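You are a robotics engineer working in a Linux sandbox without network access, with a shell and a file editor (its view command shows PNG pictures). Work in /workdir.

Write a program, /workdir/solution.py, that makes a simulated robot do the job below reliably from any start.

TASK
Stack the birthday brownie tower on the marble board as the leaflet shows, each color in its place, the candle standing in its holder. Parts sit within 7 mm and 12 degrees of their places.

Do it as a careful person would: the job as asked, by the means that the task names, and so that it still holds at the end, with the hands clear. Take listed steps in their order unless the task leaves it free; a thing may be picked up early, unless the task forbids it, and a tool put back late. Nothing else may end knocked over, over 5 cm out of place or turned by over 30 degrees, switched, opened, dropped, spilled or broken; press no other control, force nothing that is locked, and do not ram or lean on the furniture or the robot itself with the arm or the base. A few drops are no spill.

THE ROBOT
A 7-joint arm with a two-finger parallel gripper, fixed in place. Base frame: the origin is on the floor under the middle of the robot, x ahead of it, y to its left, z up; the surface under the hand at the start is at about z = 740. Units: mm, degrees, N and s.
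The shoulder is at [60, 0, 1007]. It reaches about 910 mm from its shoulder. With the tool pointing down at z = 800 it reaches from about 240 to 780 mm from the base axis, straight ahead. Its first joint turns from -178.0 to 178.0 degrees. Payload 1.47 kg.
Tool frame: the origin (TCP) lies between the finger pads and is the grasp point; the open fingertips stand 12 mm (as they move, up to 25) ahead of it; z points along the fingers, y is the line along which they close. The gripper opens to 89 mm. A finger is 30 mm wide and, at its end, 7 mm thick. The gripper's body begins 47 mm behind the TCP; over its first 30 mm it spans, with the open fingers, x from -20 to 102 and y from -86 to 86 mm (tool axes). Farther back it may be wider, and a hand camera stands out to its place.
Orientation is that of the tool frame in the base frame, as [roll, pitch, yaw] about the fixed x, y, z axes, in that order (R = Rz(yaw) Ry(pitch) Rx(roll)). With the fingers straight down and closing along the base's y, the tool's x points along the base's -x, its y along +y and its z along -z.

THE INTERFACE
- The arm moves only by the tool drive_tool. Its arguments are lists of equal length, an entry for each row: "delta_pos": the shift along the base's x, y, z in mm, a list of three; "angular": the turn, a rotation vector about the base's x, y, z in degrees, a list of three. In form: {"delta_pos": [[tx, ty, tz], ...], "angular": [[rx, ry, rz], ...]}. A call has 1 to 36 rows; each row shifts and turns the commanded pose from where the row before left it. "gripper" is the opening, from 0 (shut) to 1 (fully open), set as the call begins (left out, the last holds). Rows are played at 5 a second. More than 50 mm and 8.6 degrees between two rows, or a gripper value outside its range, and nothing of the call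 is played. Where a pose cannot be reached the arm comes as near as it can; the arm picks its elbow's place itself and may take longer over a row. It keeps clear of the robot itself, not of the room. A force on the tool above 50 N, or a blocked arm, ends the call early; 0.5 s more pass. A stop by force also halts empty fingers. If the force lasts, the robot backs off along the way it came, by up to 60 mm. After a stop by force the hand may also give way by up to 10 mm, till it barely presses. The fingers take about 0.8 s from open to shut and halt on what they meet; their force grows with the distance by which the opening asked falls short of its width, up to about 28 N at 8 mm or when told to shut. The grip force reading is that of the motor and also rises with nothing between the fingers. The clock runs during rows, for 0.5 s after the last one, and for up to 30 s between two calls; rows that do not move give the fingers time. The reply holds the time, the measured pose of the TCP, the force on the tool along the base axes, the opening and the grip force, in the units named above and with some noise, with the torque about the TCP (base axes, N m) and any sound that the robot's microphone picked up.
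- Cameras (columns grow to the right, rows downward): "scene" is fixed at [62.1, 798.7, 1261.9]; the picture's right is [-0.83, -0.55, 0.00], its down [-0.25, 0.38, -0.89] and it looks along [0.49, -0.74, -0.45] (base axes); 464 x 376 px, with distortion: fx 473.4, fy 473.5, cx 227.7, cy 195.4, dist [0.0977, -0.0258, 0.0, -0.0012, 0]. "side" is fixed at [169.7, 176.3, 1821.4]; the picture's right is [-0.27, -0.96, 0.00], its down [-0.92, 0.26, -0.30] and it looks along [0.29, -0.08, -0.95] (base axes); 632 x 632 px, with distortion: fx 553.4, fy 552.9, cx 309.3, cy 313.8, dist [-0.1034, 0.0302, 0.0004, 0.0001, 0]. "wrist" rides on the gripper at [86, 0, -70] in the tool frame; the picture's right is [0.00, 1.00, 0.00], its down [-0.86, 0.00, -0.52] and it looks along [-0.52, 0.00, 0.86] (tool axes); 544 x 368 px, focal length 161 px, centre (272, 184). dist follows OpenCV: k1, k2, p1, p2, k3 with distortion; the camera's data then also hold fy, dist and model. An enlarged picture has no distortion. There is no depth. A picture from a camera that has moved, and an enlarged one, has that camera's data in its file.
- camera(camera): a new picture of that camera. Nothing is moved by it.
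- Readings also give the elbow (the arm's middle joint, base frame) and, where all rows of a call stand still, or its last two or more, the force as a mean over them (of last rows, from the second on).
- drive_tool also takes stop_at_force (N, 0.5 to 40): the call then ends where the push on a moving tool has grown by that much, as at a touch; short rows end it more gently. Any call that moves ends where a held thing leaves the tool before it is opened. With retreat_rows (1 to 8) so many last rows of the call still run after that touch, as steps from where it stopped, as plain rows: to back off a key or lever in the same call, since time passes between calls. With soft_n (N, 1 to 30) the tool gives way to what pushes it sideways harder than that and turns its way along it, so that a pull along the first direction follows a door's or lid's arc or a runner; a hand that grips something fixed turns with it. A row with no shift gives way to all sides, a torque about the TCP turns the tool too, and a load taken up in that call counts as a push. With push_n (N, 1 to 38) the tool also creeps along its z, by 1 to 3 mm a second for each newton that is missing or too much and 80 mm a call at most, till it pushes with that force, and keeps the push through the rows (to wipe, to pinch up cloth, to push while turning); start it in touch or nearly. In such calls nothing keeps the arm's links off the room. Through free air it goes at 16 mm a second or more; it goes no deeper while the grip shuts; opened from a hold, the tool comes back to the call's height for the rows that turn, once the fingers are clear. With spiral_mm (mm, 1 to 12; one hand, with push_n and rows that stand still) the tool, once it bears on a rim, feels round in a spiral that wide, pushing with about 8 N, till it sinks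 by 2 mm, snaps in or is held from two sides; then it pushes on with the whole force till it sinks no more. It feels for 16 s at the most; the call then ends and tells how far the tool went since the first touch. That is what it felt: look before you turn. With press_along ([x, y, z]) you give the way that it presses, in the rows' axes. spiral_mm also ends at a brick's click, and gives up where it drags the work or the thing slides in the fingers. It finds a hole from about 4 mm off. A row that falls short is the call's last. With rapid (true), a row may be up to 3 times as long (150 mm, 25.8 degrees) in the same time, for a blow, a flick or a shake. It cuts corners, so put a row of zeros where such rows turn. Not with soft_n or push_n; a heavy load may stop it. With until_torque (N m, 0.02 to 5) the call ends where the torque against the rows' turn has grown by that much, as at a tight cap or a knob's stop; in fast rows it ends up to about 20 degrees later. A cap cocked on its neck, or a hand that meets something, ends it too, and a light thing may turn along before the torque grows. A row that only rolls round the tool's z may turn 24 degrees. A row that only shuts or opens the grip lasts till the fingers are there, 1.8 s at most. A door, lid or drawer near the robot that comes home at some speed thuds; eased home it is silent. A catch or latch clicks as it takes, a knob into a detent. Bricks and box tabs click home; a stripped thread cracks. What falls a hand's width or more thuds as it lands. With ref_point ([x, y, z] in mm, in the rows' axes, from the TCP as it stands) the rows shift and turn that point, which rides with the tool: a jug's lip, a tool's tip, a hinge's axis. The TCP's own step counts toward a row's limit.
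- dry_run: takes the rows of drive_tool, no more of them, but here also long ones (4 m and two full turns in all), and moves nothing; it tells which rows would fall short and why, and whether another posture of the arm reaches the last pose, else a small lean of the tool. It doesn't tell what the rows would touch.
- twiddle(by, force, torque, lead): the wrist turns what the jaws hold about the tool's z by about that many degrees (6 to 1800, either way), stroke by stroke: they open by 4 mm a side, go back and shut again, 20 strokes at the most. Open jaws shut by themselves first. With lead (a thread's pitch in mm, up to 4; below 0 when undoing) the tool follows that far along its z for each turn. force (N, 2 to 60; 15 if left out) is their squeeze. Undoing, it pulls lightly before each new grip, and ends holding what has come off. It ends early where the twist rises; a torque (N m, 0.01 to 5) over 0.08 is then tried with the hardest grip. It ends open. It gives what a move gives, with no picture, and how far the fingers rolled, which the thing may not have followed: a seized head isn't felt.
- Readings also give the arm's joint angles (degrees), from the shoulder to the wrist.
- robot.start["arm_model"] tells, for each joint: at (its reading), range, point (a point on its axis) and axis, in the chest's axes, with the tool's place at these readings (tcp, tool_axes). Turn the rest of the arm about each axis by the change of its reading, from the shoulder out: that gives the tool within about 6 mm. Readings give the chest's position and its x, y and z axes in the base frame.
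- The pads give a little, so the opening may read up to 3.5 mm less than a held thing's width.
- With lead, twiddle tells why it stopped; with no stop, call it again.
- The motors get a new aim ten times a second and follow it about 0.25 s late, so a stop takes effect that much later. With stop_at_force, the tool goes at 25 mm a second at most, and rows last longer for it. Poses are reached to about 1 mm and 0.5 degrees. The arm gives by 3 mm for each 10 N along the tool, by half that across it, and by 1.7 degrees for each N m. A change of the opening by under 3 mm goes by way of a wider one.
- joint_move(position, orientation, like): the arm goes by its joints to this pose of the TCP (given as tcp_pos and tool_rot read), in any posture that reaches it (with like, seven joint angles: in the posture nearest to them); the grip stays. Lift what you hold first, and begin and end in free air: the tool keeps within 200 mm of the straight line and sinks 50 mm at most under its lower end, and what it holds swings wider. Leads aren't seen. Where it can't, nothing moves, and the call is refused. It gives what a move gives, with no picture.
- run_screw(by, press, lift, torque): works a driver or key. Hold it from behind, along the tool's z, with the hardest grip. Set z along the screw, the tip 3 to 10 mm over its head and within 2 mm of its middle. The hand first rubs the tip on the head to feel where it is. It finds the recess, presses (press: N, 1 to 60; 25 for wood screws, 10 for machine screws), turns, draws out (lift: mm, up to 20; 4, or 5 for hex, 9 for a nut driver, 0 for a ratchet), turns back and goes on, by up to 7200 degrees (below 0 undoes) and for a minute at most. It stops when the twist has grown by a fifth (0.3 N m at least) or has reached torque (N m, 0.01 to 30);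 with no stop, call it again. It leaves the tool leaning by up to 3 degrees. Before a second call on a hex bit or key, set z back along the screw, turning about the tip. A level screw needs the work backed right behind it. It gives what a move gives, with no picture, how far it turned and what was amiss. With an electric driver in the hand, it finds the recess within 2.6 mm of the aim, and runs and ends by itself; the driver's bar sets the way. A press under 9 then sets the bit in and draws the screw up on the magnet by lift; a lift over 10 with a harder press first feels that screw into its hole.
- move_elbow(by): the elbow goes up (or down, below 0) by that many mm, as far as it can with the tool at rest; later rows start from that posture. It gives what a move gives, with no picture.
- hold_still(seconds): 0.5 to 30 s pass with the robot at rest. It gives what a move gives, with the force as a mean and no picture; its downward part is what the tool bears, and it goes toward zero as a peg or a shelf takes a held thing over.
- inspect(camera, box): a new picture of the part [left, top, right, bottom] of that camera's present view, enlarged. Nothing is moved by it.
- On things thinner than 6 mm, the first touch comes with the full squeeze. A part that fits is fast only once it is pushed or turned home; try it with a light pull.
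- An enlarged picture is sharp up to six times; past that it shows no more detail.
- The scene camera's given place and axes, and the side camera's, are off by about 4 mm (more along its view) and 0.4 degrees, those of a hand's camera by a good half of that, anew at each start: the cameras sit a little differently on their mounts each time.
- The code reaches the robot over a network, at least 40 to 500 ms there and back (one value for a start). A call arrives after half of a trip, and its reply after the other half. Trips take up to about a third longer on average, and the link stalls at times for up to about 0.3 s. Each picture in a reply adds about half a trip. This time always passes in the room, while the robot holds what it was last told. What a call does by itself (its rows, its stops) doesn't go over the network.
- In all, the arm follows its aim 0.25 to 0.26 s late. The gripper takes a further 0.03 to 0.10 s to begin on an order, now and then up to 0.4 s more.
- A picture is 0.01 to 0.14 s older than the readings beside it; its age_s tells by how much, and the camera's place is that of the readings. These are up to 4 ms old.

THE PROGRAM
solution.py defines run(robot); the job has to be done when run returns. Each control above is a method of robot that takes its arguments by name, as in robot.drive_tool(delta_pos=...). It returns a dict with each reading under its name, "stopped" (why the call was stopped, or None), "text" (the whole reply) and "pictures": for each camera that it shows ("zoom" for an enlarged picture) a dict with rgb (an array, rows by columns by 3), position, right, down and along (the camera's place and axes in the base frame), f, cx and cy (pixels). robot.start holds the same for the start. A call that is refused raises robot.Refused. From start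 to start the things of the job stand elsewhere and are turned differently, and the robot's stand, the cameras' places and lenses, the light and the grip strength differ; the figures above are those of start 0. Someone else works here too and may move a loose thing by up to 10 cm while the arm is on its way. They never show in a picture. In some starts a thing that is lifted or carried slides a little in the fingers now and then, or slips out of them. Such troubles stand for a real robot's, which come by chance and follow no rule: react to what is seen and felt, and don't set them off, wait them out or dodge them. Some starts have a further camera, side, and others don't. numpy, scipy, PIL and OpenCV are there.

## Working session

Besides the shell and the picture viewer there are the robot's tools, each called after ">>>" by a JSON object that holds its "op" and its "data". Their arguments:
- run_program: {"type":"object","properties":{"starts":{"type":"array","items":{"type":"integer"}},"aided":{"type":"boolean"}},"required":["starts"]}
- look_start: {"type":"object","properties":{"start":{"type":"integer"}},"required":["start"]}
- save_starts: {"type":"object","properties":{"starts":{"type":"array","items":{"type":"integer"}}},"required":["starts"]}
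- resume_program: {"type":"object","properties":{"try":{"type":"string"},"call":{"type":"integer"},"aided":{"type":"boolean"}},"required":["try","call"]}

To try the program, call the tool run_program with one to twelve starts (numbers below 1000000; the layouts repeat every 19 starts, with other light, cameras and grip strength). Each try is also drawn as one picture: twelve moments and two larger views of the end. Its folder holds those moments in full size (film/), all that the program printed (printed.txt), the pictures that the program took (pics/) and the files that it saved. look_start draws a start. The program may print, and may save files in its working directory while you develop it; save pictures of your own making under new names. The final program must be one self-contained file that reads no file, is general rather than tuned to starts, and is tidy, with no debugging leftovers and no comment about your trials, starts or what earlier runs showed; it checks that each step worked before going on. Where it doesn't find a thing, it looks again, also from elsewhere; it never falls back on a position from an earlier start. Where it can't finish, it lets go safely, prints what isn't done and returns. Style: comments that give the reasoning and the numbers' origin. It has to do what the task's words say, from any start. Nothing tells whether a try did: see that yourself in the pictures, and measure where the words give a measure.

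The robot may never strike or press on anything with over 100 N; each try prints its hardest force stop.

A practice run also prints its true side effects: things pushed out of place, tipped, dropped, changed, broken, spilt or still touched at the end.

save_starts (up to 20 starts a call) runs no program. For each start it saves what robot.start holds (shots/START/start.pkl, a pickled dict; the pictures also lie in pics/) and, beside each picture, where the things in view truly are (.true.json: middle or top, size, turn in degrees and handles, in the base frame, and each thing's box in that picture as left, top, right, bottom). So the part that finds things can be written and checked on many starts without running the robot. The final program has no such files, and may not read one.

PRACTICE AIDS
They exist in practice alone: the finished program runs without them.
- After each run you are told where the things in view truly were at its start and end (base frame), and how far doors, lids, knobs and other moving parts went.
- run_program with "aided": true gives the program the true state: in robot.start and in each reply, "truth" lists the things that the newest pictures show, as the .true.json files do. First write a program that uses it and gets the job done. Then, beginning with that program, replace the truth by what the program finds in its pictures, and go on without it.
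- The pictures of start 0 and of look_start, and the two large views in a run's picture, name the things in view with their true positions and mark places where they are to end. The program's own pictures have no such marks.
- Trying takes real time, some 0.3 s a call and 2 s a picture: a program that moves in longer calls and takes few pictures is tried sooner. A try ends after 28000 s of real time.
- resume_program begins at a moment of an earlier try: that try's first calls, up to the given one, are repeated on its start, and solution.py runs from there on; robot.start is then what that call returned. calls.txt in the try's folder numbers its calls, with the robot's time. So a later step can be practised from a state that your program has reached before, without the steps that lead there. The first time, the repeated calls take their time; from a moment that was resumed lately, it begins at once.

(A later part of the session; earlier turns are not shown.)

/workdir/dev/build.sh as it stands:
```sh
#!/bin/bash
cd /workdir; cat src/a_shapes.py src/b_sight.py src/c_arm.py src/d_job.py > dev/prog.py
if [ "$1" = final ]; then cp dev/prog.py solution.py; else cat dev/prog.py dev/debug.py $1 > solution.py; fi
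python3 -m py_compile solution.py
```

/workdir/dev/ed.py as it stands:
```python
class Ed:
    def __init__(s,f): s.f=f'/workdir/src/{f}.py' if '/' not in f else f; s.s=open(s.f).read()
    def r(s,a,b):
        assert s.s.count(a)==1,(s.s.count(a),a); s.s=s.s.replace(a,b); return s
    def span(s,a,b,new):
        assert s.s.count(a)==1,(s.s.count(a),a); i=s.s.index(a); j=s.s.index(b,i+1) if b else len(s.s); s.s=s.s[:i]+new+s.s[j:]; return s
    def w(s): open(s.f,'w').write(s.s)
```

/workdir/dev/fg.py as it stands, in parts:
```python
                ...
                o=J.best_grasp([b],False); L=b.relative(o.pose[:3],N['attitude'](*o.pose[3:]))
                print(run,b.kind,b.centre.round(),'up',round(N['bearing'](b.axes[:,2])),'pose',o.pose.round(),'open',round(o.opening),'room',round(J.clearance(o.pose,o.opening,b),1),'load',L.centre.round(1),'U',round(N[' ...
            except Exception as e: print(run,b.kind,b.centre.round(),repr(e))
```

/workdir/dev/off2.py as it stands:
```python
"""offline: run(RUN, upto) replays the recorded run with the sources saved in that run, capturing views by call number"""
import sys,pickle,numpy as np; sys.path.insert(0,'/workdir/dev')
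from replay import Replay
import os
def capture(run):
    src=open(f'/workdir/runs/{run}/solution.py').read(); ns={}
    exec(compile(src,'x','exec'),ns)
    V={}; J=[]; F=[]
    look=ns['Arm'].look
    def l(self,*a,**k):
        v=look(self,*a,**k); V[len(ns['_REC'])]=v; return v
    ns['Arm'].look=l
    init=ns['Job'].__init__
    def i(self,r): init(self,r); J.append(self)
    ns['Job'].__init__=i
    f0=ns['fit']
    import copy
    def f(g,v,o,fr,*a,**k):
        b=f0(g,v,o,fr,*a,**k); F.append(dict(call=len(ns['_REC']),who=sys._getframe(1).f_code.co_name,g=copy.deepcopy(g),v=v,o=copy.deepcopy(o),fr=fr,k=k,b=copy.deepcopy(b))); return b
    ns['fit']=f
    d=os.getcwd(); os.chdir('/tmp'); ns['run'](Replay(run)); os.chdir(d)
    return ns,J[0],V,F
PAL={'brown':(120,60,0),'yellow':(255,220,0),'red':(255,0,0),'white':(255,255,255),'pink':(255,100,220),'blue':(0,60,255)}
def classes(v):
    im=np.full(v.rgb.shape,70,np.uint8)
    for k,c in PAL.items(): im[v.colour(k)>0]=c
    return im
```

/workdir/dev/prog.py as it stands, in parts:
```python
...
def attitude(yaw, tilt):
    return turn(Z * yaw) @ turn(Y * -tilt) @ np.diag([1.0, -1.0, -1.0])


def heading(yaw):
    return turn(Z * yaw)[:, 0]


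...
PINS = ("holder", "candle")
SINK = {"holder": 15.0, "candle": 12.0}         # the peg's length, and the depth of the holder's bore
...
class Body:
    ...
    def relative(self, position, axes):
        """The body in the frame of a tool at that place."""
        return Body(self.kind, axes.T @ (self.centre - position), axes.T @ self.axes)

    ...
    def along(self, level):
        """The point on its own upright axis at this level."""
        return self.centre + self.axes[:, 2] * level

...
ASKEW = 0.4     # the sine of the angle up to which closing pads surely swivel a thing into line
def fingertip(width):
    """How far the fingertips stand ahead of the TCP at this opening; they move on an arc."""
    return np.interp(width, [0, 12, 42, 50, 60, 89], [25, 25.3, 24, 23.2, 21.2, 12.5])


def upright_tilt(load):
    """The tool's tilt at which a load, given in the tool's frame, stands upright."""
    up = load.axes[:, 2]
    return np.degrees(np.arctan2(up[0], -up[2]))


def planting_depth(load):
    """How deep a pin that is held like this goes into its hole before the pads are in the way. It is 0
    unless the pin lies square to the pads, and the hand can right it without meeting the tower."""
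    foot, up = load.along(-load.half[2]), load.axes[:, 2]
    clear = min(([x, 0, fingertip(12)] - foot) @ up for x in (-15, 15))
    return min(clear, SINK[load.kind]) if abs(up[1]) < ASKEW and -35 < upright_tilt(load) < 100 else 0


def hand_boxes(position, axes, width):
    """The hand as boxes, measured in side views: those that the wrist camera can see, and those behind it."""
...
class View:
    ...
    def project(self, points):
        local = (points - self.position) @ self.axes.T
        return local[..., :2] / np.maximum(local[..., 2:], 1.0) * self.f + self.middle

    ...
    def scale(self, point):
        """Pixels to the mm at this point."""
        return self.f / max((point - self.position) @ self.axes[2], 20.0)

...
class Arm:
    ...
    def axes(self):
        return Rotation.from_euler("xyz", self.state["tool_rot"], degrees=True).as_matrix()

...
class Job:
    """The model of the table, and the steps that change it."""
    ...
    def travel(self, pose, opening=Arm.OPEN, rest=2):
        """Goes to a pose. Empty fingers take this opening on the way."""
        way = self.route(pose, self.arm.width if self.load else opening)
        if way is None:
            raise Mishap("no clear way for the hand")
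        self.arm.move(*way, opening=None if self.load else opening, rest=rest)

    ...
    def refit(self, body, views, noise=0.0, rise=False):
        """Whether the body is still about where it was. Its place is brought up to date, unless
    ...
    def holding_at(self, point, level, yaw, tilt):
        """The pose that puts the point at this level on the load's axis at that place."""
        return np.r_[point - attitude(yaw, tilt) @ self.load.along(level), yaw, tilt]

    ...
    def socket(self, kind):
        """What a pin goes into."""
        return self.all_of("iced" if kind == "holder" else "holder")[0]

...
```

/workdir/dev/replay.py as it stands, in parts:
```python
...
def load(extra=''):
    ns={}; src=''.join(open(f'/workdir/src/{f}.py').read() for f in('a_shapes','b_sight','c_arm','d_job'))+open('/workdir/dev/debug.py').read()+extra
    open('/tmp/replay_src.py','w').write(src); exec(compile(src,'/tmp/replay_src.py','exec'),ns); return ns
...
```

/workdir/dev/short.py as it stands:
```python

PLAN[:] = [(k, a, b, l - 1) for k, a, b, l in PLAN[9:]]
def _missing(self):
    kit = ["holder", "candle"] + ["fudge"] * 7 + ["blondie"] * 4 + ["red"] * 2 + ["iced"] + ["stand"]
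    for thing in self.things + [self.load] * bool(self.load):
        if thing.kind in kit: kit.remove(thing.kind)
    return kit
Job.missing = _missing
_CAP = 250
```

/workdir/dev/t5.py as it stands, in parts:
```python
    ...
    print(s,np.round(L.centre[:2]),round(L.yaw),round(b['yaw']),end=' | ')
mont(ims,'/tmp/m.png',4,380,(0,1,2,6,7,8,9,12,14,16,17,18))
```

```bash
cd /workdir; for r in 149 117 126; do echo == $r; sed -n '/## DROP/,$p' runs/028_start$r/trace.txt | grep 'plant \|  -> .*load\|fit refit iced\|park\|find_hole\|fit examine' | head -16 | cut -c1-190; done
```

```text
== 149
[171 t=267] !! plant test drop
[187 t=296]    fit refit iced [584.1, -4.9, 800.7] yaw 10.5 lean 0.0 m 0.84 s 0.45 d [0.5, 0.1, 0.0] err [-0.9, 0.1, 0.7] 0.5 tilt 0
[187 t=296] plant holder
[196 t=309]    fit examine holder [738.1, -80.0, 747.1] yaw 3.1 lean 15.7 m 0.81 s 1.06 d [0.1, 3.0, 6.4] err [4.1, -1.0, -1.9] 34.1 tilt 56
[196 t=309]    fit examine holder [733.8, -78.9, 749.1] yaw -32.2 lean 55.0 m 0.93 s 1.05 d [-4.3, 1.1, 8.4] err [-0.2, 0.1, 0.1] -1.2 tilt 56
[206 t=323]   -> [751.8, -86.5, 797.8] [752.05, -86.03, 797.62, -22.95, 0.0] w 12.4 load [-19.61, 0.0, 25.45] 55.2
[209 t=327]    fit refit iced [583.5, -4.7, 800.7] yaw 11.3 lean 0.0 m 0.71 s 0.19 d [-0.6, 0.2, 0.0] err [-1.5, 0.3, 0.7] 1.3 tilt 0
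[209 t=327] !! plant the iced is no longer where it was
[236 t=381]    fit examine iced [584.6, -4.9, 800.0] yaw 10.4 lean 1.8 m 0.88 s 0.70 d [0.4, 0.1, -0.7] err [-0.4, 0.1, -0.0] 0.4 tilt 0
[236 t=381]    fit examine iced [584.7, -4.7, 800.2] yaw 8.6 lean 1.2 m 0.88 s 0.70 d [0.2, 0.1, 0.3] err [-0.3, 0.3, 0.2] -1.4 tilt 0
[236 t=381]    fit examine iced [584.9, -5.1, 799.8] yaw 9.5 lean 0.0 m 0.87 s 0.69 d [0.3, -0.2, -0.2] err [-0.1, -0.1, -0.2] -0.5 tilt 0
[238 t=386]    fit refit iced [584.5, -4.7, 799.8] yaw 9.0 lean 0.0 m 0.83 s 0.45 d [-0.3, 0.4, 0.0] err [-0.5, 0.3, -0.2] -1.0 tilt 0
[238 t=386] plant holder
[241 t=389]    fit refit iced [584.3, -5.0, 799.8] yaw 10.5 lean 0.0 m 0.70 s 0.16 d [-0.6, 0.1, 0.0] err [-0.7, 0.0, -0.2] 0.5 tilt 0
[241 t=389] !! plant the iced is no longer where it was
[268 t=442]    fit examine iced [584.7, -5.0, 799.6] yaw 9.9 lean 1.4 m 0.88 s 0.68 d [0.3, 0.0, -1.1] err [-0.3, 0.0, -0.4] -0.1 tilt 0
== 117
[132 t=234] !! plant test drop
[155 t=278]    fit examine holder [694.7, -5.8, 763.6] yaw -3.7 lean 26.7 m 0.77 s 0.99 d [-4.3, -0.8, 5.2] err [-0.3, 5.2, -5.4] -33.7 tilt 110
[155 t=278]    fit examine holder [695.0, -11.1, 769.3] yaw -103.3 lean 112.6 m 0.89 s 1.03 d [0.2, -5.3, 10.9] err [-0.0, -0.1, 0.3] -43.3 tilt 110
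[157 t=283]    fit refit iced [615.3, 16.5, 800.5] yaw 1.6 lean 0.0 m 0.85 s 0.45 d [0.0, -0.2, 0.0] err [-0.7, -0.5, 0.5] -0.4 tilt 0
[157 t=283] plant holder
[165 t=297]   -> [703.5, 1.0, 809.9] [705.0, 1.37, 809.83, 49.65, -15.0] w 21.7 load [-9.17, 0.0, 19.98] 99.02
[165 t=297] park
[170 t=307]   -> [374.6, 178.8, 805.4] [376.14, 180.62, 805.25, 2.27, 40.0] w 21.7 load [-12.73, -0.01, 23.81] 92.71
[171 t=311]   -> [375.3, 179.3, 770.8] [376.14, 180.62, 770.8, 2.27, 40.0] w 21.7 load [-12.73, -0.01, 23.81] 92.71
[184 t=333]    fit examine holder [384.0, 180.8, 747.4] yaw 3.9 lean 19.7 m 0.80 s 1.10 d [3.1, 1.3, 6.9] err [4.0, 0.8, -1.6] 0.9 tilt 56
[184 t=333]    fit examine holder [380.3, 180.2, 749.0] yaw 64.4 lean 55.3 m 0.92 s 1.08 d [-3.7, -0.6, 8.5] err [0.3, 0.2, -0.0] -28.6 tilt 56
[184 t=333] plant holder
[192 t=348]   -> [402.4, 194.4, 795.1] [401.99, 192.79, 794.75, 30.37, -30.0] w 12.4 load [-10.87, 0.0, 32.64] 25.48
[195 t=352]    fit refit iced [616.1, 16.8, 800.5] yaw 3.3 lean 0.0 m 0.85 s 0.43 d [0.8, 0.4, 0.0] err [0.1, -0.2, 0.5] 1.3 tilt 0
[195 t=352]    fit find_hole hole [615.9, 16.8, 814.5] yaw 0.0 lean 0.0 m 0.93 s 0.93 d [-0.2, -0.0, 0.0] 
[201 t=362]   -> [611.6, 15.0, 865.2] [611.44, 14.86, 865.0, 27.02, 26.2] w 12.4 load [-10.14, 0.0, 31.47] 26.83
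== 126
[130 t=231] !! plant test drop
[146 t=262]    fit refit iced [627.9, 17.8, 800.3] yaw -0.4 lean 0.0 m 0.85 s 0.45 d [0.6, 0.6, 0.0] err [-0.1, -0.2, 0.3] -2.4 tilt 0
[146 t=262] plant holder
[157 t=276]    fit examine holder [757.4, -28.9, 745.6] yaw 6.2 lean 10.3 m 0.72 s 1.06 d [-1.6, 0.1, 5.3] err [-4.6, 0.1, -5.4] 23.2 tilt 109
[157 t=276]    fit examine holder [761.5, -28.9, 751.0] yaw -29.1 lean 107.1 m 0.90 s 1.09 d [4.1, 0.0, 10.7] err [-0.5, 0.1, 0.0] -12.1 tilt 109
[165 t=290]   -> [755.1, -27.7, 795.5] [755.42, -28.69, 793.87, 0.22, 15.0] w 21.4 load [1.31, 0.0, 20.12] -92.06
[165 t=290] park
[170 t=300]   -> [469.8, 230.3, 799.1] [469.22, 229.44, 797.35, -88.79, -30.0] w 21.4 load [1.31, 0.0, 20.12] -92.06
[171 t=303]   -> [468.8, 231.1, 769.5] [469.22, 229.44, 769.5, -88.79, -30.0] w 21.4 load [1.31, 0.0, 20.12] -92.06
[182 t=319]    fit examine holder [467.3, 239.9, 747.4] yaw 6.3 lean 20.6 m 0.79 s 1.03 d [-1.3, -0.1, 7.1] err [-1.7, 1.9, -1.6] -23.7 tilt 56
[182 t=319]    fit examine holder [468.5, 237.9, 748.7] yaw 94.6 lean 56.1 m 0.91 s 1.11 d [1.1, -2.0, 8.4] err [-0.5, -0.1, -0.3] -25.4 tilt 56
[182 t=319] plant holder
[190 t=333]   -> [468.3, 262.9, 794.3] [468.6, 262.78, 794.3, 90.13, -30.0] w 12.7 load [-11.16, 0.0, 31.4] 26.19
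[193 t=338]    fit refit iced [628.4, 17.7, 800.3] yaw 1.2 lean 0.0 m 0.84 s 0.41 d [0.5, -0.1, 0.0] err [0.4, -0.3, 0.3] -0.8 tilt 0
[193 t=338]    fit find_hole hole [627.9, 17.6, 814.3] yaw 0.0 lean 0.0 m 0.91 s 0.93 d [-0.6, -0.0, 0.0] 
[204 t=356]   -> [625.0, 16.1, 862.4] [623.74, 14.98, 863.02, 37.87, 25.65] w 12.7 load [-10.39, -0.01, 29.24] 26.44
```

```bash
cd /workdir; for r in 028_start126 024_start145; do echo == $r; sed -n '/## DROP candle/,$p' runs/$r/trace.txt | sed -n '/plant candle/,$p' | grep -v 'fit survey\|fit refit [frb]\|fit board_stays\|find_leaflet\|withdraw\|go_home\|check_tower\|\] survey\|fit search\|dry\|measure_pin\|line_up' | head -24 | cut -c1-170; done
```

```text
== 028_start126
[266 t=465] plant candle
[266 t=465] fetch
[267 t=465]    j drive_tool [642, -2, 889] [180, -25, -45] [0, 17, 5, 114, -35, 37, 75]
[269 t=469]    fit refit candle [646.0, -7.3, 815.9] yaw -20.0 lean 0.0 m 0.80 s 0.90 d [-0.0, 0.4, 0.0] 
[271 t=472]    j drive_tool [644, -3, 844] [180, -25, -45] [-1, 22, 5, 115, -40, 32, 81]
[274 t=478]   -> [641.9, -3.4, 866.8] [643.38, -4.66, 867.06, -45.0, 25.0] w 6.6 load [-7.83, 0.0, 27.36] 25.1
[275 t=478]    j drive_tool [604, 1, 901] [-180, -25, 38] [-36, 10, 33, 125, 24, 30, -61]
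[277 t=482]    fit refit holder [628.2, 16.8, 813.9] yaw 2.8 lean 0.0 m 0.85 s 1.00 d [-0.1, 0.3, 0.0] err [0.2, -0.2, -0.1] 8.8 tilt 0
[277 t=482]    fit find_hole hole [628.3, 16.8, 828.9] yaw 0.0 lean 0.0 m 0.80 s 0.88 d [0.1, 0.0, 0.0] 
[278 t=482]    fit measure_load candle [607.5, 3.4, 874.3] yaw -142.2 lean 0.4 m 0.88 s 0.44 d [-0.0, -0.0, 1.5] 
[280 t=485]    fit measure_load candle [628.2, 19.8, 867.5] yaw -142.2 lean 0.2 m 0.88 s 0.42 d [0.6, 0.4, 0.2] 
[283 t=492]   -> [624.1, 13.7, 888.2] [624.8, 11.55, 888.73, 37.83, 24.81] w 6.6 load [-6.49, -0.0, 26.13] 25.03
[283 t=492]    j drive_tool [625, 13, 874] [180, -25, 38] [-32, 16, 31, 123, 18, 25, -56]
[284 t=496] let_go 16.6
[286 t=500] examine candle
[287 t=500]    j drive_tool [632, 6, 952] [180, 15, -74] [-14, 25, 11, 87, 10, 74, 67]
[290 t=505]    j drive_tool [615, 19, 953] [180, 0, 1] [-15, 18, 19, 98, -6, 65, 5]
[293 t=510]    j drive_tool [632, 32, 952] [180, 15, 76] [-14, 28, 29, 86, -27, 78, -56]
[295 t=514]    fit examine candle [627.7, 15.9, 846.3] yaw -0.8 lean 0.8 m 0.85 s 1.05 d [-1.0, -0.7, 3.4] 
[295 t=514]    fit examine candle [627.7, 15.8, 846.2] yaw 6.3 lean 0.8 m 0.82 s 1.04 d [-0.0, -0.0, 3.3] 
[295 t=514]    fit examine candle [627.9, 15.8, 846.6] yaw 5.4 lean 0.0 m 0.87 s 0.96 d [0.2, -0.0, 0.3] 
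[295 t=514]    j drive_tool [578, 19, 938] [180, -22, 0] [-23, -2, 25, 132, 0, 28, 2]
[297 t=519]    fit refit iced [627.2, 17.1, 800.3] yaw 2.5 lean 0.0 m 0.81 s 0.43 d [-0.3, 1.2, 0.0] err [-0.8, 0.1, 0.3] 0.5 tilt 0
[299 t=523]    j drive_tool [429, 0, 1020] [-180, 0, 0] [-24, -23, 20, 129, 8, 73, -7]
== 024_start145
[460 t=813] plant candle
[460 t=813] fetch
[461 t=813]    j drive_tool [652, -14, 918] [180, -25, -30] [-34, 18, 38, 114, -42, 36, 61]
[463 t=818]    fit refit candle [653.8, -14.3, 843.9] yaw -6.8 lean 0.0 m 0.82 s 0.91 d [-0.3, 0.3, 0.0] 
[465 t=820]    j drive_tool [651, -12, 871] [180, -25, -30] [-31, 22, 34, 116, -49, 32, 68]
[468 t=827]   -> [651.5, -11.2, 895.0] [650.6, -12.47, 895.03, -30.0, 25.0] w 6.9 load [-8.23, 0.0, 25.99] 25.2
[469 t=827]    j drive_tool [602, 12, 928] [180, -25, 16] [-64, 7, 65, 130, 1, 23, -18]
[471 t=830]    fit refit holder [628.7, 19.0, 841.7] yaw 5.2 lean 0.0 m 0.85 s 1.00 d [-0.2, 0.5, 0.0] err [-0.3, 0.0, -0.3] -39.8 tilt 0
[471 t=830]    fit find_hole hole [628.9, 19.1, 856.7] yaw 0.0 lean 0.0 m 0.84 s 0.87 d [0.2, 0.0, 0.0] 
[472 t=830]    fit measure_load candle [605.5, 12.8, 901.5] yaw -164.5 lean 0.2 m 0.96 s 0.42 d [-0.0, -0.0, 0.9] 
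[474 t=833]    fit measure_load candle [630.4, 19.7, 895.9] yaw -164.5 lean 0.4 m 0.94 s 0.44 d [0.1, 0.0, -0.2] 
[475 t=836]   -> [624.9, 18.2, 914.8] [623.71, 17.58, 915.47, 15.53, 25.14] w 6.9 load [-7.81, 0.0, 25.35] 24.72
[475 t=836]    j drive_tool [625, 18, 902] [180, -25, 16] [-52, 16, 52, 126, -15, 21, -6]
[476 t=840] let_go 16.9
[478 t=844] examine candle
[479 t=844]    j drive_tool [634, 0, 979] [180, 15, -73] [-34, 29, 38, 83, -3, 78, 75]
[482 t=849]    j drive_tool [620, 17, 979] [180, 0, 2] [-39, 24, 50, 92, -20, 72, 13]
[485 t=854]    j drive_tool [635, 36, 979] [180, 15, 77] [-29, 37, 57, 79, -42, 90, -49]
[487 t=859]    fit examine candle [628.5, 18.8, 873.8] yaw -1.9 lean 0.9 m 0.87 s 1.00 d [-0.3, 0.1, 3.2] 
[487 t=859]    fit examine candle [628.8, 18.9, 874.1] yaw -0.6 lean 0.0 m 0.87 s 0.94 d [0.2, 0.1, 0.2] 
[487 t=859]    j drive_tool [583, 16, 940] [-180, -22, 0] [-66, -2, 68, 131, 3, 28, 0]
[489 t=863]    fit refit iced [628.1, 18.5, 828.2] yaw 0.7 lean 0.0 m 0.84 s 0.54 d [0.4, -0.5, 0.0] err [0.1, -0.5, 0.2] -0.3 tilt 0
[491 t=867]    j drive_tool [431, 0, 1019] [180, 0, 0] [-53, -31, 44, 128, 21, 76, -19]
[492 t=870]    j joint_move [430, 0, 1020] [-180, 0, 0] [0, -21, 0, 129, 0, 72, 0]
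```

```bash
cd /workdir; cat > /tmp/p4.py <<'E'
import sys; sys.path.insert(0,'dev')
from ed import Ed
a=Ed('a_shapes')
a.span('def planting_depth(load):','def hand_boxes(','''def plantable(load):
    """Whether a pin that is held like this can be planted: it lies square to the pads, its foot stands
    clear of them, and righting it tilts neither the camera nor the forearm down to the table."""
    foot, up = load.along(-load.half[2]), load.axes[:, 2]
    clear = min(([x, 0, fingertip(12)] - foot) @ up for x in (-15, 15))
    return clear > SINK[load.kind] - 2 and abs(up[1]) < ASKEW and -35 < upright_tilt(load) < 67


''')
a.r('''SINK = {"holder": 15.0, "candle": 12.0}         # the peg's length, and the depth of the holder's bore
''','''SINK = {"holder": 15.0, "candle": 12.0}         # the peg's length, and the depth of the holder's bore
REST = {"holder": 56.0, "candle": 90.0}         # the least lean at which it lies still; the holder on peg and flange
''')
a.w()
d=Ed('d_job')
d.r('''    PLANTED = 9.0               # a pin that is let go this deep in its hole sinks the rest by itself
''','')
d.r('''            if body.kind in PINS and planting_depth(body.relative(pose[:3], attitude(*pose[3:]))) < self.PLANTED + 1.5:
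''','''            if body.kind in PINS and not plantable(body.relative(pose[:3], attitude(*pose[3:]))):
''')
d.r("if sunk > planting_depth(self.load) / 2:","if sunk > SINK[kind] / 2:")
d.r('''        depth, options = planting_depth(self.load), []
''','''        seat, options = socket.mouth - Z * SINK[self.load.kind], []
''')
d.r("socket.mouth - Z * depth, -self","seat, -self")
d.r("if depth > self.PLANTED else None","if plantable(self.load) else None")
d.r('''            turning = abs(upright_tilt(pin.relative(point, axes))) / 2
''','''            upright = upright_tilt(pin.relative(point, axes))
            short = max(0, abs(upright - np.clip(upright, *self.TILTS)) - REST[pin.kind])   # of being laid to rest
''')
d.r("yield askew + turning + 2 * abs(aside)","yield askew + 4 * short + 2 * abs(aside)")
d.span('''        """Sets the load down on a roomy bare place, turned''','''        hanging = ''','''        """Sets the load down on a roomy bare place, turned as far towards upright as the hand can tilt
        and a pin can rest. A thing that then still leans on its edge settles on the nearest side."""
        tilt = upright_tilt(self.load)
        tilt = np.clip(tilt - np.copysign(REST.get(self.load.kind, 0), tilt), *self.TILTS)
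''')
d.r('''            far = max(0, np.hypot(*spot.centre[:2]) - 620)      # nearer than that, the hand can lean any way
            return far + apart''','''            astray = max(0, abs(np.hypot(*spot.centre[:2]) - 560) - 60)     # in this ring the hand can lean any way
            return astray + apart''')
d.r('''            # From 25 mm short of it, the fingers don't hide the hole, which a miss may have shifted.
            self.travel(self.holding_at(socket.mouth + Z * 14 - heading(yaw) * 25, foot, yaw, upright_tilt(self.load)))
''','''            # From 25 mm short of it, at a tilt of up to 30, the fingers don't hide the hole, which a miss may shift.
            tilt = min(upright_tilt(self.load), 30)
            self.travel(self.holding_at(socket.mouth + Z * 14 - heading(yaw) * 25, foot, yaw, tilt))
''')
d.r('''        if not self.refit(socket, [view]):
''','''        if not self.refit(socket, [view], noise=0.1):
''')
d.w()
E
python3 /tmp/p4.py; cat > /tmp/cfg.py <<'E'
_DROPS={16:[('holder',1,0.3,20,0),('candle',1,0.3,0,-40)],7:[('holder',1,0.5,40,0),('candle',1,0.5,0,20)],1:[('holder',1,0.2,10,-30),('candle',1,0.7,10,-30)],5:[('holder',1,0.85,10,15),('candle',1,0.15,10,-25)]}
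Job.PATIENCE = 6
E
dev/build.sh "dev/short.py dev/drop.py /tmp/cfg.py"; awk 'length>120{print FILENAME":"FNR": "length}' src/*.py; python3 dev/replay.py 026_start166 | tail -2; sed -i "s/'depth',round(N\['planting_depth'\](L),1)/'plantable',N['plantable'](L)/" dev/fg.py;  python3 dev/fg.py 027_start149 027_start117 027_start26 027_start126 028_start149 028_start26 2>&1 | grep -v "^Looking\|^Not done\|^calls"
```

```text
The tower stands, with holder and candle.
calls 379 t 538 cpu 14
027_start149 holder [771. -54. 751.] up -51 pose [ 772.  -55.  774. -111.  -30.] open 43 room 5.2 load [11.3  1.  19.8] U 98 plantable False 0.3s
027_start117 holder [ 694. -209.  750.] up 1 pose [ 689. -211.  772.   21.  -15.] open 34 room 7.8 load [10.8 -0.4 19.8] U 95 plantable False 0.1s
027_start26 holder [723. -93. 751.] up 130 pose [721. -92. 773. -10.  30.] open 40 room 5.0 load [-9.   0.7 20. ] U -87 plantable False 0.1s
027_start126 holder [601. -54. 769.] up -172 pose [ 588.  -67.  786. -132.  -15.] open 40 room 1.4 load [-13.   -0.8  20.9] U 102 plantable False 0.2s
028_start149 holder [ 399. -173.  751.] up -9 pose [ 405. -174.  770.   -9.  -15.] open 34 room 5.7 load [-1.2 -0.  19.8] U 94 plantable False 0.1s
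028_start26 holder [378. 178. 749.] up -37 pose [398. 164. 770. -37. -30.] open 34 room 5.7 load [-10.5  -0.   31.2] U 25 plantable True 0.0s
```

>>> {"op": "run_program", "data": {"starts": [149,26,20,24], "aided": true}}

```text
start 149: the program ran to its end; ended at 519 s after 338 calls; force stops 0; side effects: none; picture: runs/029_start149/film.png
truly, at the start (base frame, mm): marble board middle [585.0, -5.0, 749.0], turned -80.0 degrees; fudge brownie middle [538.0, 287.0, 758.0], turned -105.0 degrees; blondie middle [667.0, -360.0, 758.0], turned -84.0 degrees; blondie middle [572.0, 429.0, 758.0], turned -102.0 degrees; blondie middle [584.0, -295.0, 758.0], turned -87.0 degrees; blondie middle [594.0, 198.0, 758.0], turned -107.0 degrees; fudge brownie middle [652.0, -215.0, 758.0], turned -81.0 degrees; fudge brownie middle [629.0, 340.0, 758.0], turned -102.0 degrees; fudge brownie middle [591.0, -368.0, 758.0], turned -84.0 degrees; fudge brownie middle [555.0, 358.0, 758.0], turned -100.0 degrees; red velvet square middle [598.0, -440.0, 758.0], turned -84.0 degrees; fudge brownie middle [612.0, 269.0, 758.0], turned -99.0 degrees; fudge brownie middle [659.0, -287.0, 758.0], turned -87.0 degrees; red velvet square middle [577.0, -222.0, 758.0], turned -84.0 degrees; iced square middle [521.0, 216.0, 758.0], turned -104.0 degrees; candle holder middle [789.0, -101.0, 762.0], turned -103.0 degrees
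truly, at the end (base frame, mm): marble board middle [585.0, -5.0, 749.0], turned -80.0 degrees; fudge brownie middle [538.0, 287.0, 758.0], turned -105.0 degrees; blondie middle [667.0, -360.0, 758.0], turned -84.0 degrees; blondie middle [572.0, 429.0, 758.0], turned -102.0 degrees; blondie middle [584.0, -295.0, 758.0], turned -87.0 degrees; blondie middle [594.0, 198.0, 758.0], turned -107.0 degrees; fudge brownie middle [608.0, 28.0, 772.0], turned -80.0 degrees; fudge brownie middle [629.0, 340.0, 758.0], turned -102.0 degrees; fudge brownie middle [591.0, -368.0, 758.0], turned -84.0 degrees; fudge brownie middle [555.0, 358.0, 758.0], turned -100.0 degrees; red velvet square middle [551.0, 21.0, 772.0], turned -80.0 degrees; fudge brownie middle [563.0, -38.0, 772.0], turned -80.0 degrees; fudge brownie middle [659.0, -287.0, 758.0], turned -87.0 degrees; red velvet square middle [621.0, -29.0, 772.0], turned -80.0 degrees; iced square middle [585.0, -5.0, 800.0], turned -80.0 degrees; candle holder middle [585.0, -6.0, 814.0], turned 74.0 degrees
Looking again (Mishap): test drop
Looking again (Mishap): the arm fell short of its goal
The tower stands, with holder and candle.
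off: 0.1 3.1 1.1 3.0 0.0 1.0
calls 337 t 518 cpu 18

start 26: the program ran to its end; ended at 631 s after 359 calls; force stops 0; side effects: none; picture: runs/029_start26/film.png
truly, at the start (base frame, mm): marble board middle [607.0, -2.0, 749.0], turned -95.0 degrees; fudge brownie middle [528.0, 266.0, 758.0], turned -82.0 degrees; blondie middle [637.0, -365.0, 758.0], turned -75.0 degrees; blondie middle [506.0, 411.0, 758.0], turned -79.0 degrees; blondie middle [545.0, -314.0, 758.0], turned -78.0 degrees; blondie middle [614.0, 206.0, 758.0], turned -85.0 degrees; fudge brownie middle [601.0, -224.0, 758.0], turned -73.0 degrees; fudge brownie middle [592.0, 350.0, 758.0], turned -79.0 degrees; fudge brownie middle [564.0, -384.0, 758.0], turned -75.0 degrees; fudge brownie middle [517.0, 338.0, 758.0], turned -78.0 degrees; red velvet square middle [582.0, -455.0, 758.0], turned -75.0 degrees; fudge brownie middle [603.0, 278.0, 758.0], turned -76.0 degrees; fudge brownie middle [619.0, -295.0, 758.0], turned -78.0 degrees; red velvet square middle [527.0, -243.0, 758.0], turned -75.0 degrees; iced square middle [539.0, 194.0, 758.0], turned -81.0 degrees; candle holder middle [769.0, -113.0, 762.0], turned -99.0 degrees
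truly, at the end (base frame, mm): marble board middle [607.0, -2.0, 749.0], turned -95.0 degrees; fudge brownie middle [528.0, 266.0, 758.0], turned -82.0 degrees; blondie middle [638.0, -367.0, 758.0], turned -75.0 degrees; blondie middle [506.0, 411.0, 758.0], turned -79.0 degrees; blondie middle [546.0, -315.0, 758.0], turned -77.0 degrees; blondie middle [614.0, 206.0, 758.0], turned -85.0 degrees; fudge brownie middle [578.0, -30.0, 772.0], turned -94.0 degrees; fudge brownie middle [592.0, 350.0, 758.0], turned -79.0 degrees; fudge brownie middle [564.0, -386.0, 758.0], turned -75.0 degrees; fudge brownie middle [517.0, 338.0, 758.0], turned -78.0 degrees; red velvet square middle [580.0, 31.0, 772.0], turned -94.0 degrees; fudge brownie middle [638.0, 24.0, 772.0], turned -94.0 degrees; fudge brownie middle [619.0, -296.0, 758.0], turned -78.0 degrees; red velvet square middle [634.0, -33.0, 772.0], turned -4.0 degrees; iced square middle [608.0, -2.0, 800.0], turned -94.0 degrees; candle holder middle [607.0, -3.0, 814.0], turned -14.0 degrees
Looking again (Mishap): stopped in row 8: the held thing left the tool; the commanded pose is now the measured one
Looking again (Mishap): test drop
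Looking again (Mishap): test drop
The tower stands, with holder and candle.
off: 0.2 1.1 2.8 2.4 1.0 1.0
calls 358 t 630 cpu 23

start 20: the program ran to its end; ended at 446 s after 313 calls; force stops 0; side effects: none; picture: runs/029_start20/film.png
truly, at the start (base frame, mm): marble board middle [587.0, -4.0, 749.0], turned -90.0 degrees; fudge brownie middle [502.0, 280.0, 758.0], turned -90.0 degrees; blondie middle [614.0, -373.0, 758.0], turned -96.0 degrees; blondie middle [498.0, 426.0, 758.0], turned -87.0 degrees; blondie middle [547.0, -292.0, 758.0], turned -99.0 degrees; blondie middle [579.0, 209.0, 758.0], turned -92.0 degrees; fudge brownie middle [631.0, -228.0, 758.0], turned -94.0 degrees; fudge brownie middle [576.0, 355.0, 758.0], turned -87.0 degrees; fudge brownie middle [539.0, -365.0, 758.0], turned -96.0 degrees; fudge brownie middle [500.0, 353.0, 758.0], turned -85.0 degrees; red velvet square middle [530.0, -437.0, 758.0], turned -96.0 degrees; fudge brownie middle [578.0, 282.0, 758.0], turned -84.0 degrees; fudge brownie middle [622.0, -301.0, 758.0], turned -100.0 degrees; red velvet square middle [555.0, -220.0, 758.0], turned -96.0 degrees; iced square middle [503.0, 207.0, 758.0], turned -89.0 degrees; candle holder middle [802.0, -156.0, 762.0], turned -64.0 degrees
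truly, at the end (base frame, mm): marble board middle [587.0, -4.0, 749.0], turned -90.0 degrees; fudge brownie middle [502.0, 280.0, 758.0], turned -90.0 degrees; blondie middle [614.0, -373.0, 758.0], turned -96.0 degrees; blondie middle [498.0, 426.0, 758.0], turned -87.0 degrees; blondie middle [547.0, -292.0, 758.0], turned -99.0 degrees; blondie middle [579.0, 209.0, 758.0], turned -92.0 degrees; fudge brownie middle [617.0, 25.0, 772.0], turned -91.0 degrees; fudge brownie middle [576.0, 355.0, 758.0], turned -87.0 degrees; fudge brownie middle [539.0, -365.0, 758.0], turned -96.0 degrees; fudge brownie middle [500.0, 353.0, 758.0], turned -85.0 degrees; red velvet square middle [559.0, 28.0, 772.0], turned -90.0 degrees; fudge brownie middle [578.0, 282.0, 758.0], turned -84.0 degrees; fudge brownie middle [559.0, -33.0, 772.0], turned -91.0 degrees; red velvet square middle [615.0, -33.0, 772.0], turned 179.0 degrees; iced square middle [585.0, -5.0, 800.0], turned -90.0 degrees; candle holder middle [585.0, -6.0, 814.0], turned -10.0 degrees
Looking again (Mishap): the arm fell short of its goal
Looking again (Mishap): test drop
The tower stands, with holder and candle.
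off: 1.6 0.7 0.7 3.5 2.2 2.8
calls 312 t 446 cpu 14

start 24: the program ran to its end; ended at 637 s after 358 calls; force stops 0; side effects: none; picture: runs/029_start24/film.png
truly, at the start (base frame, mm): marble board middle [573.0, 8.0, 749.0], turned -92.0 degrees; fudge brownie middle [556.0, 290.0, 758.0], turned -89.0 degrees; blondie middle [631.0, -353.0, 758.0], turned -79.0 degrees; blondie middle [551.0, 436.0, 758.0], turned -87.0 degrees; blondie middle [543.0, -296.0, 758.0], turned -81.0 degrees; blondie middle [634.0, 219.0, 758.0], turned -92.0 degrees; fudge brownie middle [603.0, -210.0, 758.0], turned -76.0 degrees; fudge brownie middle [629.0, 365.0, 758.0], turned -86.0 degrees; fudge brownie middle [557.0, -368.0, 758.0], turned -79.0 degrees; fudge brownie middle [553.0, 363.0, 758.0], turned -85.0 degrees; red velvet square middle [570.0, -439.0, 758.0], turned -79.0 degrees; fudge brownie middle [631.0, 292.0, 758.0], turned -83.0 degrees; fudge brownie middle [617.0, -281.0, 758.0], turned -82.0 degrees; red velvet square middle [529.0, -224.0, 758.0], turned -78.0 degrees; iced square middle [558.0, 217.0, 758.0], turned -88.0 degrees; candle holder middle [794.0, -146.0, 762.0], turned -113.0 degrees
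truly, at the end (base frame, mm): marble board middle [573.0, 8.0, 749.0], turned -92.0 degrees; fudge brownie middle [544.0, -21.0, 772.0], turned -92.0 degrees; blondie middle [631.0, -353.0, 758.0], turned -79.0 degrees; blondie middle [551.0, 436.0, 758.0], turned -87.0 degrees; blondie middle [543.0, -296.0, 758.0], turned -81.0 degrees; blondie middle [634.0, 218.0, 758.0], turned -91.0 degrees; fudge brownie middle [603.0, 34.0, 772.0], turned -93.0 degrees; fudge brownie middle [629.0, 365.0, 758.0], turned -86.0 degrees; fudge brownie middle [557.0, -368.0, 758.0], turned -79.0 degrees; fudge brownie middle [553.0, 363.0, 758.0], turned -85.0 degrees; red velvet square middle [547.0, 39.0, 772.0], turned -93.0 degrees; fudge brownie middle [601.0, 270.0, 765.0], turned 134.0 degrees; fudge brownie middle [617.0, -281.0, 758.0], turned -82.0 degrees; red velvet square middle [600.0, -21.0, 772.0], turned -2.0 degrees; iced square middle [574.0, 7.0, 800.0], turned -93.0 degrees; candle holder middle [574.0, 6.0, 814.0], turned -155.0 degrees
Looking again (Mishap): stopped in row 9: the held thing left the tool; the commanded pose is now the measured one
Looking again (Mishap): test drop
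Looking again (Mishap): test drop
The tower stands, with holder and candle.
off: 1.6 0.7 1.6 2.1 1.4 2.2
calls 357 t 636 cpu 18
```

```bash
cd /workdir; cp dev/prog.py dev/good5.py; for r in 149 20; do echo == $r; grep -B7 -m1 '!! .*fell short' runs/029_start$r/trace.txt | cut -c1-180; done; for r in 149 26 20 24; do echo == $r; sed -n '/## DROP/,$p' runs/029_start$r/trace.txt | grep '## DROP\|  -> .*load\|park\|fit examine [hc]' | awk '/fit examine/{l=$0;next} {if(l)print l; l=""; print}' | awk '/->/{if(p)next; p=1; print; next}{p=0; print}' | cut -c1-150; done
```

```text
== 149
[285 t=436]    fit examine candle [775.8, -153.4, 773.8] yaw 5.2 lean 0.1 m 0.89 s 0.84 d [-1.2, -1.4, -3.1] 
[285 t=436]    fit examine candle [775.8, -153.4, 773.8] yaw 4.5 lean 0.3 m 0.86 s 0.84 d [-0.0, -0.0, -3.1] 
[285 t=436]    fit examine candle [775.8, -153.3, 774.1] yaw -0.6 lean 0.0 m 0.91 s 0.96 d [-0.1, 0.0, 0.2] 
[286 t=436]    j drive_tool [768, -153, 847] [180, -25, -15] [-43, 51, 42, 83, -53, 38, 33]
[288 t=440]    fit refit candle [775.9, -153.1, 774.1] yaw 5.2 lean 0.0 m 0.79 s 0.91 d [0.1, 0.2, 0.0] 
[290 t=442]    j drive_tool [769, -154, 800] [180, -25, -15] [-41, 55, 38, 82, -55, 34, 35]
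[293 t=448]   -> [769.1, -153.8, 824.5] [772.34, -152.13, 825.23, -15.0, 25.0] w 6.8 load [-5.19, 0.0, 26.58] 24.8
[295 t=451] !! plant the arm fell short of its goal
== 20
[122 t=176]    j drive_tool [658, -131, 844] [-180, -20, -11] [-18, 25, 5, 113, -3, 22, 1]
[124 t=179]    fit examine holder [802.1, -156.9, 762.2] yaw 2.6 lean 3.8 m 0.92 s 0.98 d [1.1, 1.1, 0.1] err [0.1, -0.9, 0.2] -23.4 tilt 0
[124 t=179]    fit examine holder [801.9, -156.7, 761.9] yaw 2.1 lean 0.0 m 0.92 s 0.98 d [-0.2, 0.2, -0.4] err [-0.1, -0.7, -0.1] -23.9 tilt 0
[125 t=179]    j drive_tool [796, -158, 822] [-180, -25, -15] [-13, 50, 1, 76, -4, 29, 6]
[127 t=182]    fit refit holder [801.9, -156.2, 761.9] yaw 4.2 lean 0.0 m 0.89 s 1.00 d [0.0, 0.5, 0.0] err [-0.1, -0.2, -0.1] -21.8 tilt 0
[129 t=184]    j drive_tool [795, -156, 793] [-180, -25, -15] [-13, 53, 1, 76, -5, 26, 6]
[132 t=189]   -> [795.5, -156.6, 818.8] [798.25, -155.22, 818.58, -15.0, 25.0] w 12.8 load [-7.61, 0.0, 31.35] 24.8
[134 t=193] !! plant the arm fell short of its goal
== 149
[169 t=257] ## DROP holder [724.8, -71.8, 838.3]
[194 t=299]    fit examine holder [738.2, -35.7, 755.1] yaw 177.1 lean 178.7 m 0.92 s 1.05 d [1.6, -0.0, 14.2] err [0.2, -0.7, 0.1] 27.1 tilt 180
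[202 t=314]   -> [730.2, -29.5, 797.6] [730.93, -29.02, 796.2, -41.45, 41.0] w 21.7 load [-4.41, 0.0, 19.53] -137.87
[202 t=314] park
[206 t=319]   -> [453.2, -267.5, 799.0] [453.36, -267.58, 797.94, 10.28, -30.0] w 21.7 load [-4.41, 0.0, 19.53] -137.87
[218 t=339]    fit examine holder [437.2, -269.9, 750.9] yaw -32.7 lean 110.8 m 0.91 s 1.06 d [5.2, 0.9, 10.0] err [-0.8, 0.1, -0.1] 42.3 tilt 110
[226 t=352]   -> [429.8, -272.5, 793.2] [430.51, -271.15, 794.15, 9.73, 30.0] w 21.4 load [-3.3, 0.0, 19.74] -80.84
[226 t=352] park
[231 t=358]   -> [455.9, -267.5, 798.4] [456.9, -266.47, 798.69, 10.28, -24.84] w 21.4 load [-7.17, 0.0, 22.82] -82.91
[243 t=378]    fit examine holder [445.8, -264.8, 749.1] yaw 158.0 lean 57.0 m 0.91 s 1.02 d [6.1, -1.1, 8.2] err [-0.2, 0.2, 0.1] -23.0 tilt 56
[252 t=392]   -> [419.4, -263.2, 793.2] [420.27, -261.95, 793.4, -6.63, 41.0] w 12.5 load [7.15, 0.0, 33.25] -15.96
[285 t=436]    fit examine candle [775.8, -153.3, 774.1] yaw -0.6 lean 0.0 m 0.91 s 0.96 d [-0.1, 0.0, 0.2] 
[293 t=448]   -> [769.1, -153.8, 824.5] [772.34, -152.13, 825.23, -15.0, 25.0] w 6.8 load [-5.19, 0.0, 26.58] 24.8
== 26
[163 t=283] ## DROP holder [685.4, -57.8, 863.5]
[186 t=326]    fit examine holder [699.0, -80.6, 769.0] yaw 135.4 lean 109.1 m 0.90 s 1.03 d [0.2, 5.0, 10.6] err [-0.0, -0.6, 0.0] 40.4 tilt 109
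[196 t=345]   -> [702.0, -87.4, 812.4] [701.25, -86.27, 811.84, -67.03, -15.0] w 21.0 load [-1.85, 0.0, 20.36] 94.03
[196 t=345] park
[201 t=353]   -> [458.6, -179.0, 804.6] [457.74, -178.69, 803.35, -4.3, 38.03] w 21.0 load [-6.41, 0.01, 25.87] 92.72
[213 t=374]    fit examine holder [466.3, -179.3, 749.0] yaw 12.9 lean 55.0 m 0.92 s 1.07 d [-3.8, 1.2, 8.6] err [0.3, -0.3, -0.0] -12.1 tilt 56
[221 t=389]   -> [491.1, -181.8, 794.5] [491.12, -180.44, 794.81, -2.7, -30.0] w 13.2 load [-10.39, 0.0, 31.43] 25.0
[260 t=452]    fit examine candle [759.7, -165.5, 773.5] yaw 15.6 lean 0.0 m 0.85 s 0.97 d [-0.0, -0.0, 0.2] 
[268 t=466]   -> [755.4, -166.5, 824.0] [756.1, -165.6, 824.61, -15.0, 25.0] w 7.0 load [-8.2, 0.0, 24.69] 24.9
[271 t=470] ## DROP candle [681.5, -85.1, 828.3]
[294 t=512]    fit examine candle [666.9, -81.6, 761.3] yaw 69.7 lean 91.5 m 0.84 s 1.91 d [-0.8, 0.3, -11.1] 
[305 t=530]   -> [665.9, -82.5, 808.0] [665.08, -81.27, 808.4, -14.33, 0.0] w 6.6 load [0.99, 0.0, 23.05] -91.55
[305 t=530] park
[310 t=537]   -> [469.4, -180.6, 794.1] [468.65, -178.84, 794.07, -4.3, -1.55] w 6.6 load [0.99, 0.0, 23.05] -91.55
[322 t=558]    fit examine candle [470.0, -180.4, 743.3] yaw 82.2 lean 90.4 m 0.94 s 2.04 d [-0.3, 0.0, -11.1] 
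[331 t=577]   -> [459.3, -177.8, 794.7] [457.38, -179.16, 794.4, -184.2, -30.0] w 6.6 load [3.0, 0.0, 29.42] 60.53
== 20
[194 t=277] ## DROP candle [657.6, -66.1, 865.3]
[217 t=312]    fit examine candle [669.4, -74.6, 761.1] yaw -107.5 lean 90.0 m 0.87 s 2.49 d [3.8, -1.1, -11.0] 
[228 t=328]   -> [657.4, -70.9, 808.4] [657.38, -70.62, 808.2, -17.54, 0.0] w 6.7 load [11.17, 0.0, 23.19] -90.09
[228 t=328] park
[232 t=332]   -> [459.7, -180.3, 795.3] [458.87, -179.89, 794.64, -0.58, -0.09] w 6.7 load [11.17, 0.0, 23.19] -90.09
[244 t=350]    fit examine candle [471.2, -179.7, 743.2] yaw 86.9 lean 89.6 m 0.94 s 2.05 d [1.5, -0.0, -10.9] 
[253 t=362]   -> [458.8, -177.6, 791.2] [457.24, -179.51, 790.3, -0.61, 0.0] w 6.6 load [11.24, 0.0, 23.08] -90.0
[253 t=362] park
[258 t=367]   -> [458.3, -180.0, 794.1] [457.51, -181.25, 793.18, -0.58, -0.0] w 6.6 load [11.24, 0.0, 23.08] -90.0
[270 t=384]    fit examine candle [471.3, -179.7, 743.0] yaw 85.7 lean 89.7 m 0.93 s 2.05 d [1.1, -0.0, -11.1] 
[279 t=396]   -> [485.0, -177.4, 795.0] [484.21, -179.89, 794.4, -0.64, -30.0] w 6.9 load [1.66, 0.0, 30.9] 59.57
== 24
[166 t=290] ## DROP holder [605.3, -14.4, 877.8]
[189 t=334]    fit examine holder [609.2, 41.5, 800.5] yaw -50.2 lean 178.3 m 0.91 s 1.06 d [0.1, -0.0, 14.5] err [0.2, -0.5, -0.5] 8.8 tilt 180
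[199 t=354]   -> [615.9, 46.3, 841.4] [616.76, 46.27, 840.48, 31.31, -30.0] w 22.0 load [0.03, 0.0, 18.26] 151.48
[199 t=354] park
[203 t=361]   -> [457.1, 240.8, 807.6] [457.49, 240.64, 807.83, -2.78, 40.0] w 22.0 load [-6.54, 0.03, 27.29] 142.14
[217 t=386]    fit examine holder [450.2, 243.6, 748.6] yaw 13.6 lean 55.0 m 0.92 s 1.06 d [-3.4, -0.3, 8.6] err [0.2, -0.4, -0.4] 41.6 tilt 56
[225 t=402]   -> [471.7, 243.5, 797.4] [472.08, 243.23, 796.83, -1.86, -10.0] w 12.5 load [-17.35, 0.0, 27.72] 44.92
[260 t=459]    fit examine candle [772.3, -197.2, 773.6] yaw -6.3 lean 0.0 m 0.89 s 0.95 d [0.0, 0.0, -0.1] 
[268 t=473]   -> [767.4, -193.9, 825.1] [769.39, -194.96, 824.75, -15.0, 25.0] w 7.0 load [-6.04, 0.0, 26.07] 24.8
[271 t=478] ## DROP candle [738.0, -163.3, 816.9]
[296 t=524]    fit examine candle [739.7, -162.8, 754.4] yaw 16.6 lean 115.2 m 0.92 s 2.26 d [4.5, -0.9, 0.4] 
[304 t=540]   -> [728.4, -161.5, 793.7] [728.17, -160.21, 793.51, -11.08, 0.0] w 6.8 load [11.16, 0.0, 15.61] -115.43
[304 t=540] park
[309 t=549]   -> [469.2, 237.6, 801.4] [470.27, 239.56, 801.03, 87.22, -25.43] w 6.8 load [12.03, -0.02, 19.62] -123.09
[321 t=571]    fit examine candle [469.8, 243.8, 743.0] yaw 3.4 lean 89.7 m 0.94 s 2.23 d [0.2, 1.5, -11.0] 
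[329 t=583]   -> [469.7, 256.0, 792.5] [470.68, 256.31, 793.13, 86.81, -30.0] w 6.8 load [2.23, 0.0, 29.18] 59.79
```

```bash
cd /workdir; cat > /tmp/c1.py <<'E'
import sys; sys.path.insert(0,'dev')
import off2, numpy as np, cv2, pickle
rows=[]; keep=[]
for run in ('029_start20','029_start26','029_start24'):
    ns,job,V,F=off2.capture(run)
    calls=sorted({f['call'] for f in F if f['who']=='examine' and f['b'].kind=='candle'})
    for c in calls:
        f=[f for f in F if f['call']==c and f['who']=='examine'][-1]; b=f['b']
        if b.lean<20 and c!=calls[-1]: continue
        row=[]
        for v in f['v']:
            im=np.clip(v.rgb*(200/np.percentile(v.rgb,99)),0,255).astype(np.uint8).copy()
            p=v.project(b.along(40)); cv2.circle(im,tuple(int(x) for x in p),4,(255,0,0),-1)
            m=v.project(b.centre); s=int(50*v.scale(b.centre))
            row.append(cv2.resize(cv2.getRectSubPix(im,(2*s,2*s),tuple(map(float,m))),(200,200)))
        while len(row)<3: row.append(row[0]*0)
        r=np.hstack(row); cv2.putText(r,f'{run[-7:]} {c}',(2,12),0,0.45,(255,255,0),1); rows.append(r)
while len(rows)%2: rows.append(rows[0]*0)
im=np.vstack([np.hstack(rows[i:i+2]) for i in range(0,len(rows),2)])
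cv2.imwrite('/tmp/m.png',im[...,::-1]); print(im.shape)
E
python3 /tmp/c1.py | tail -1
```

```text
(1000, 1200, 3)
```

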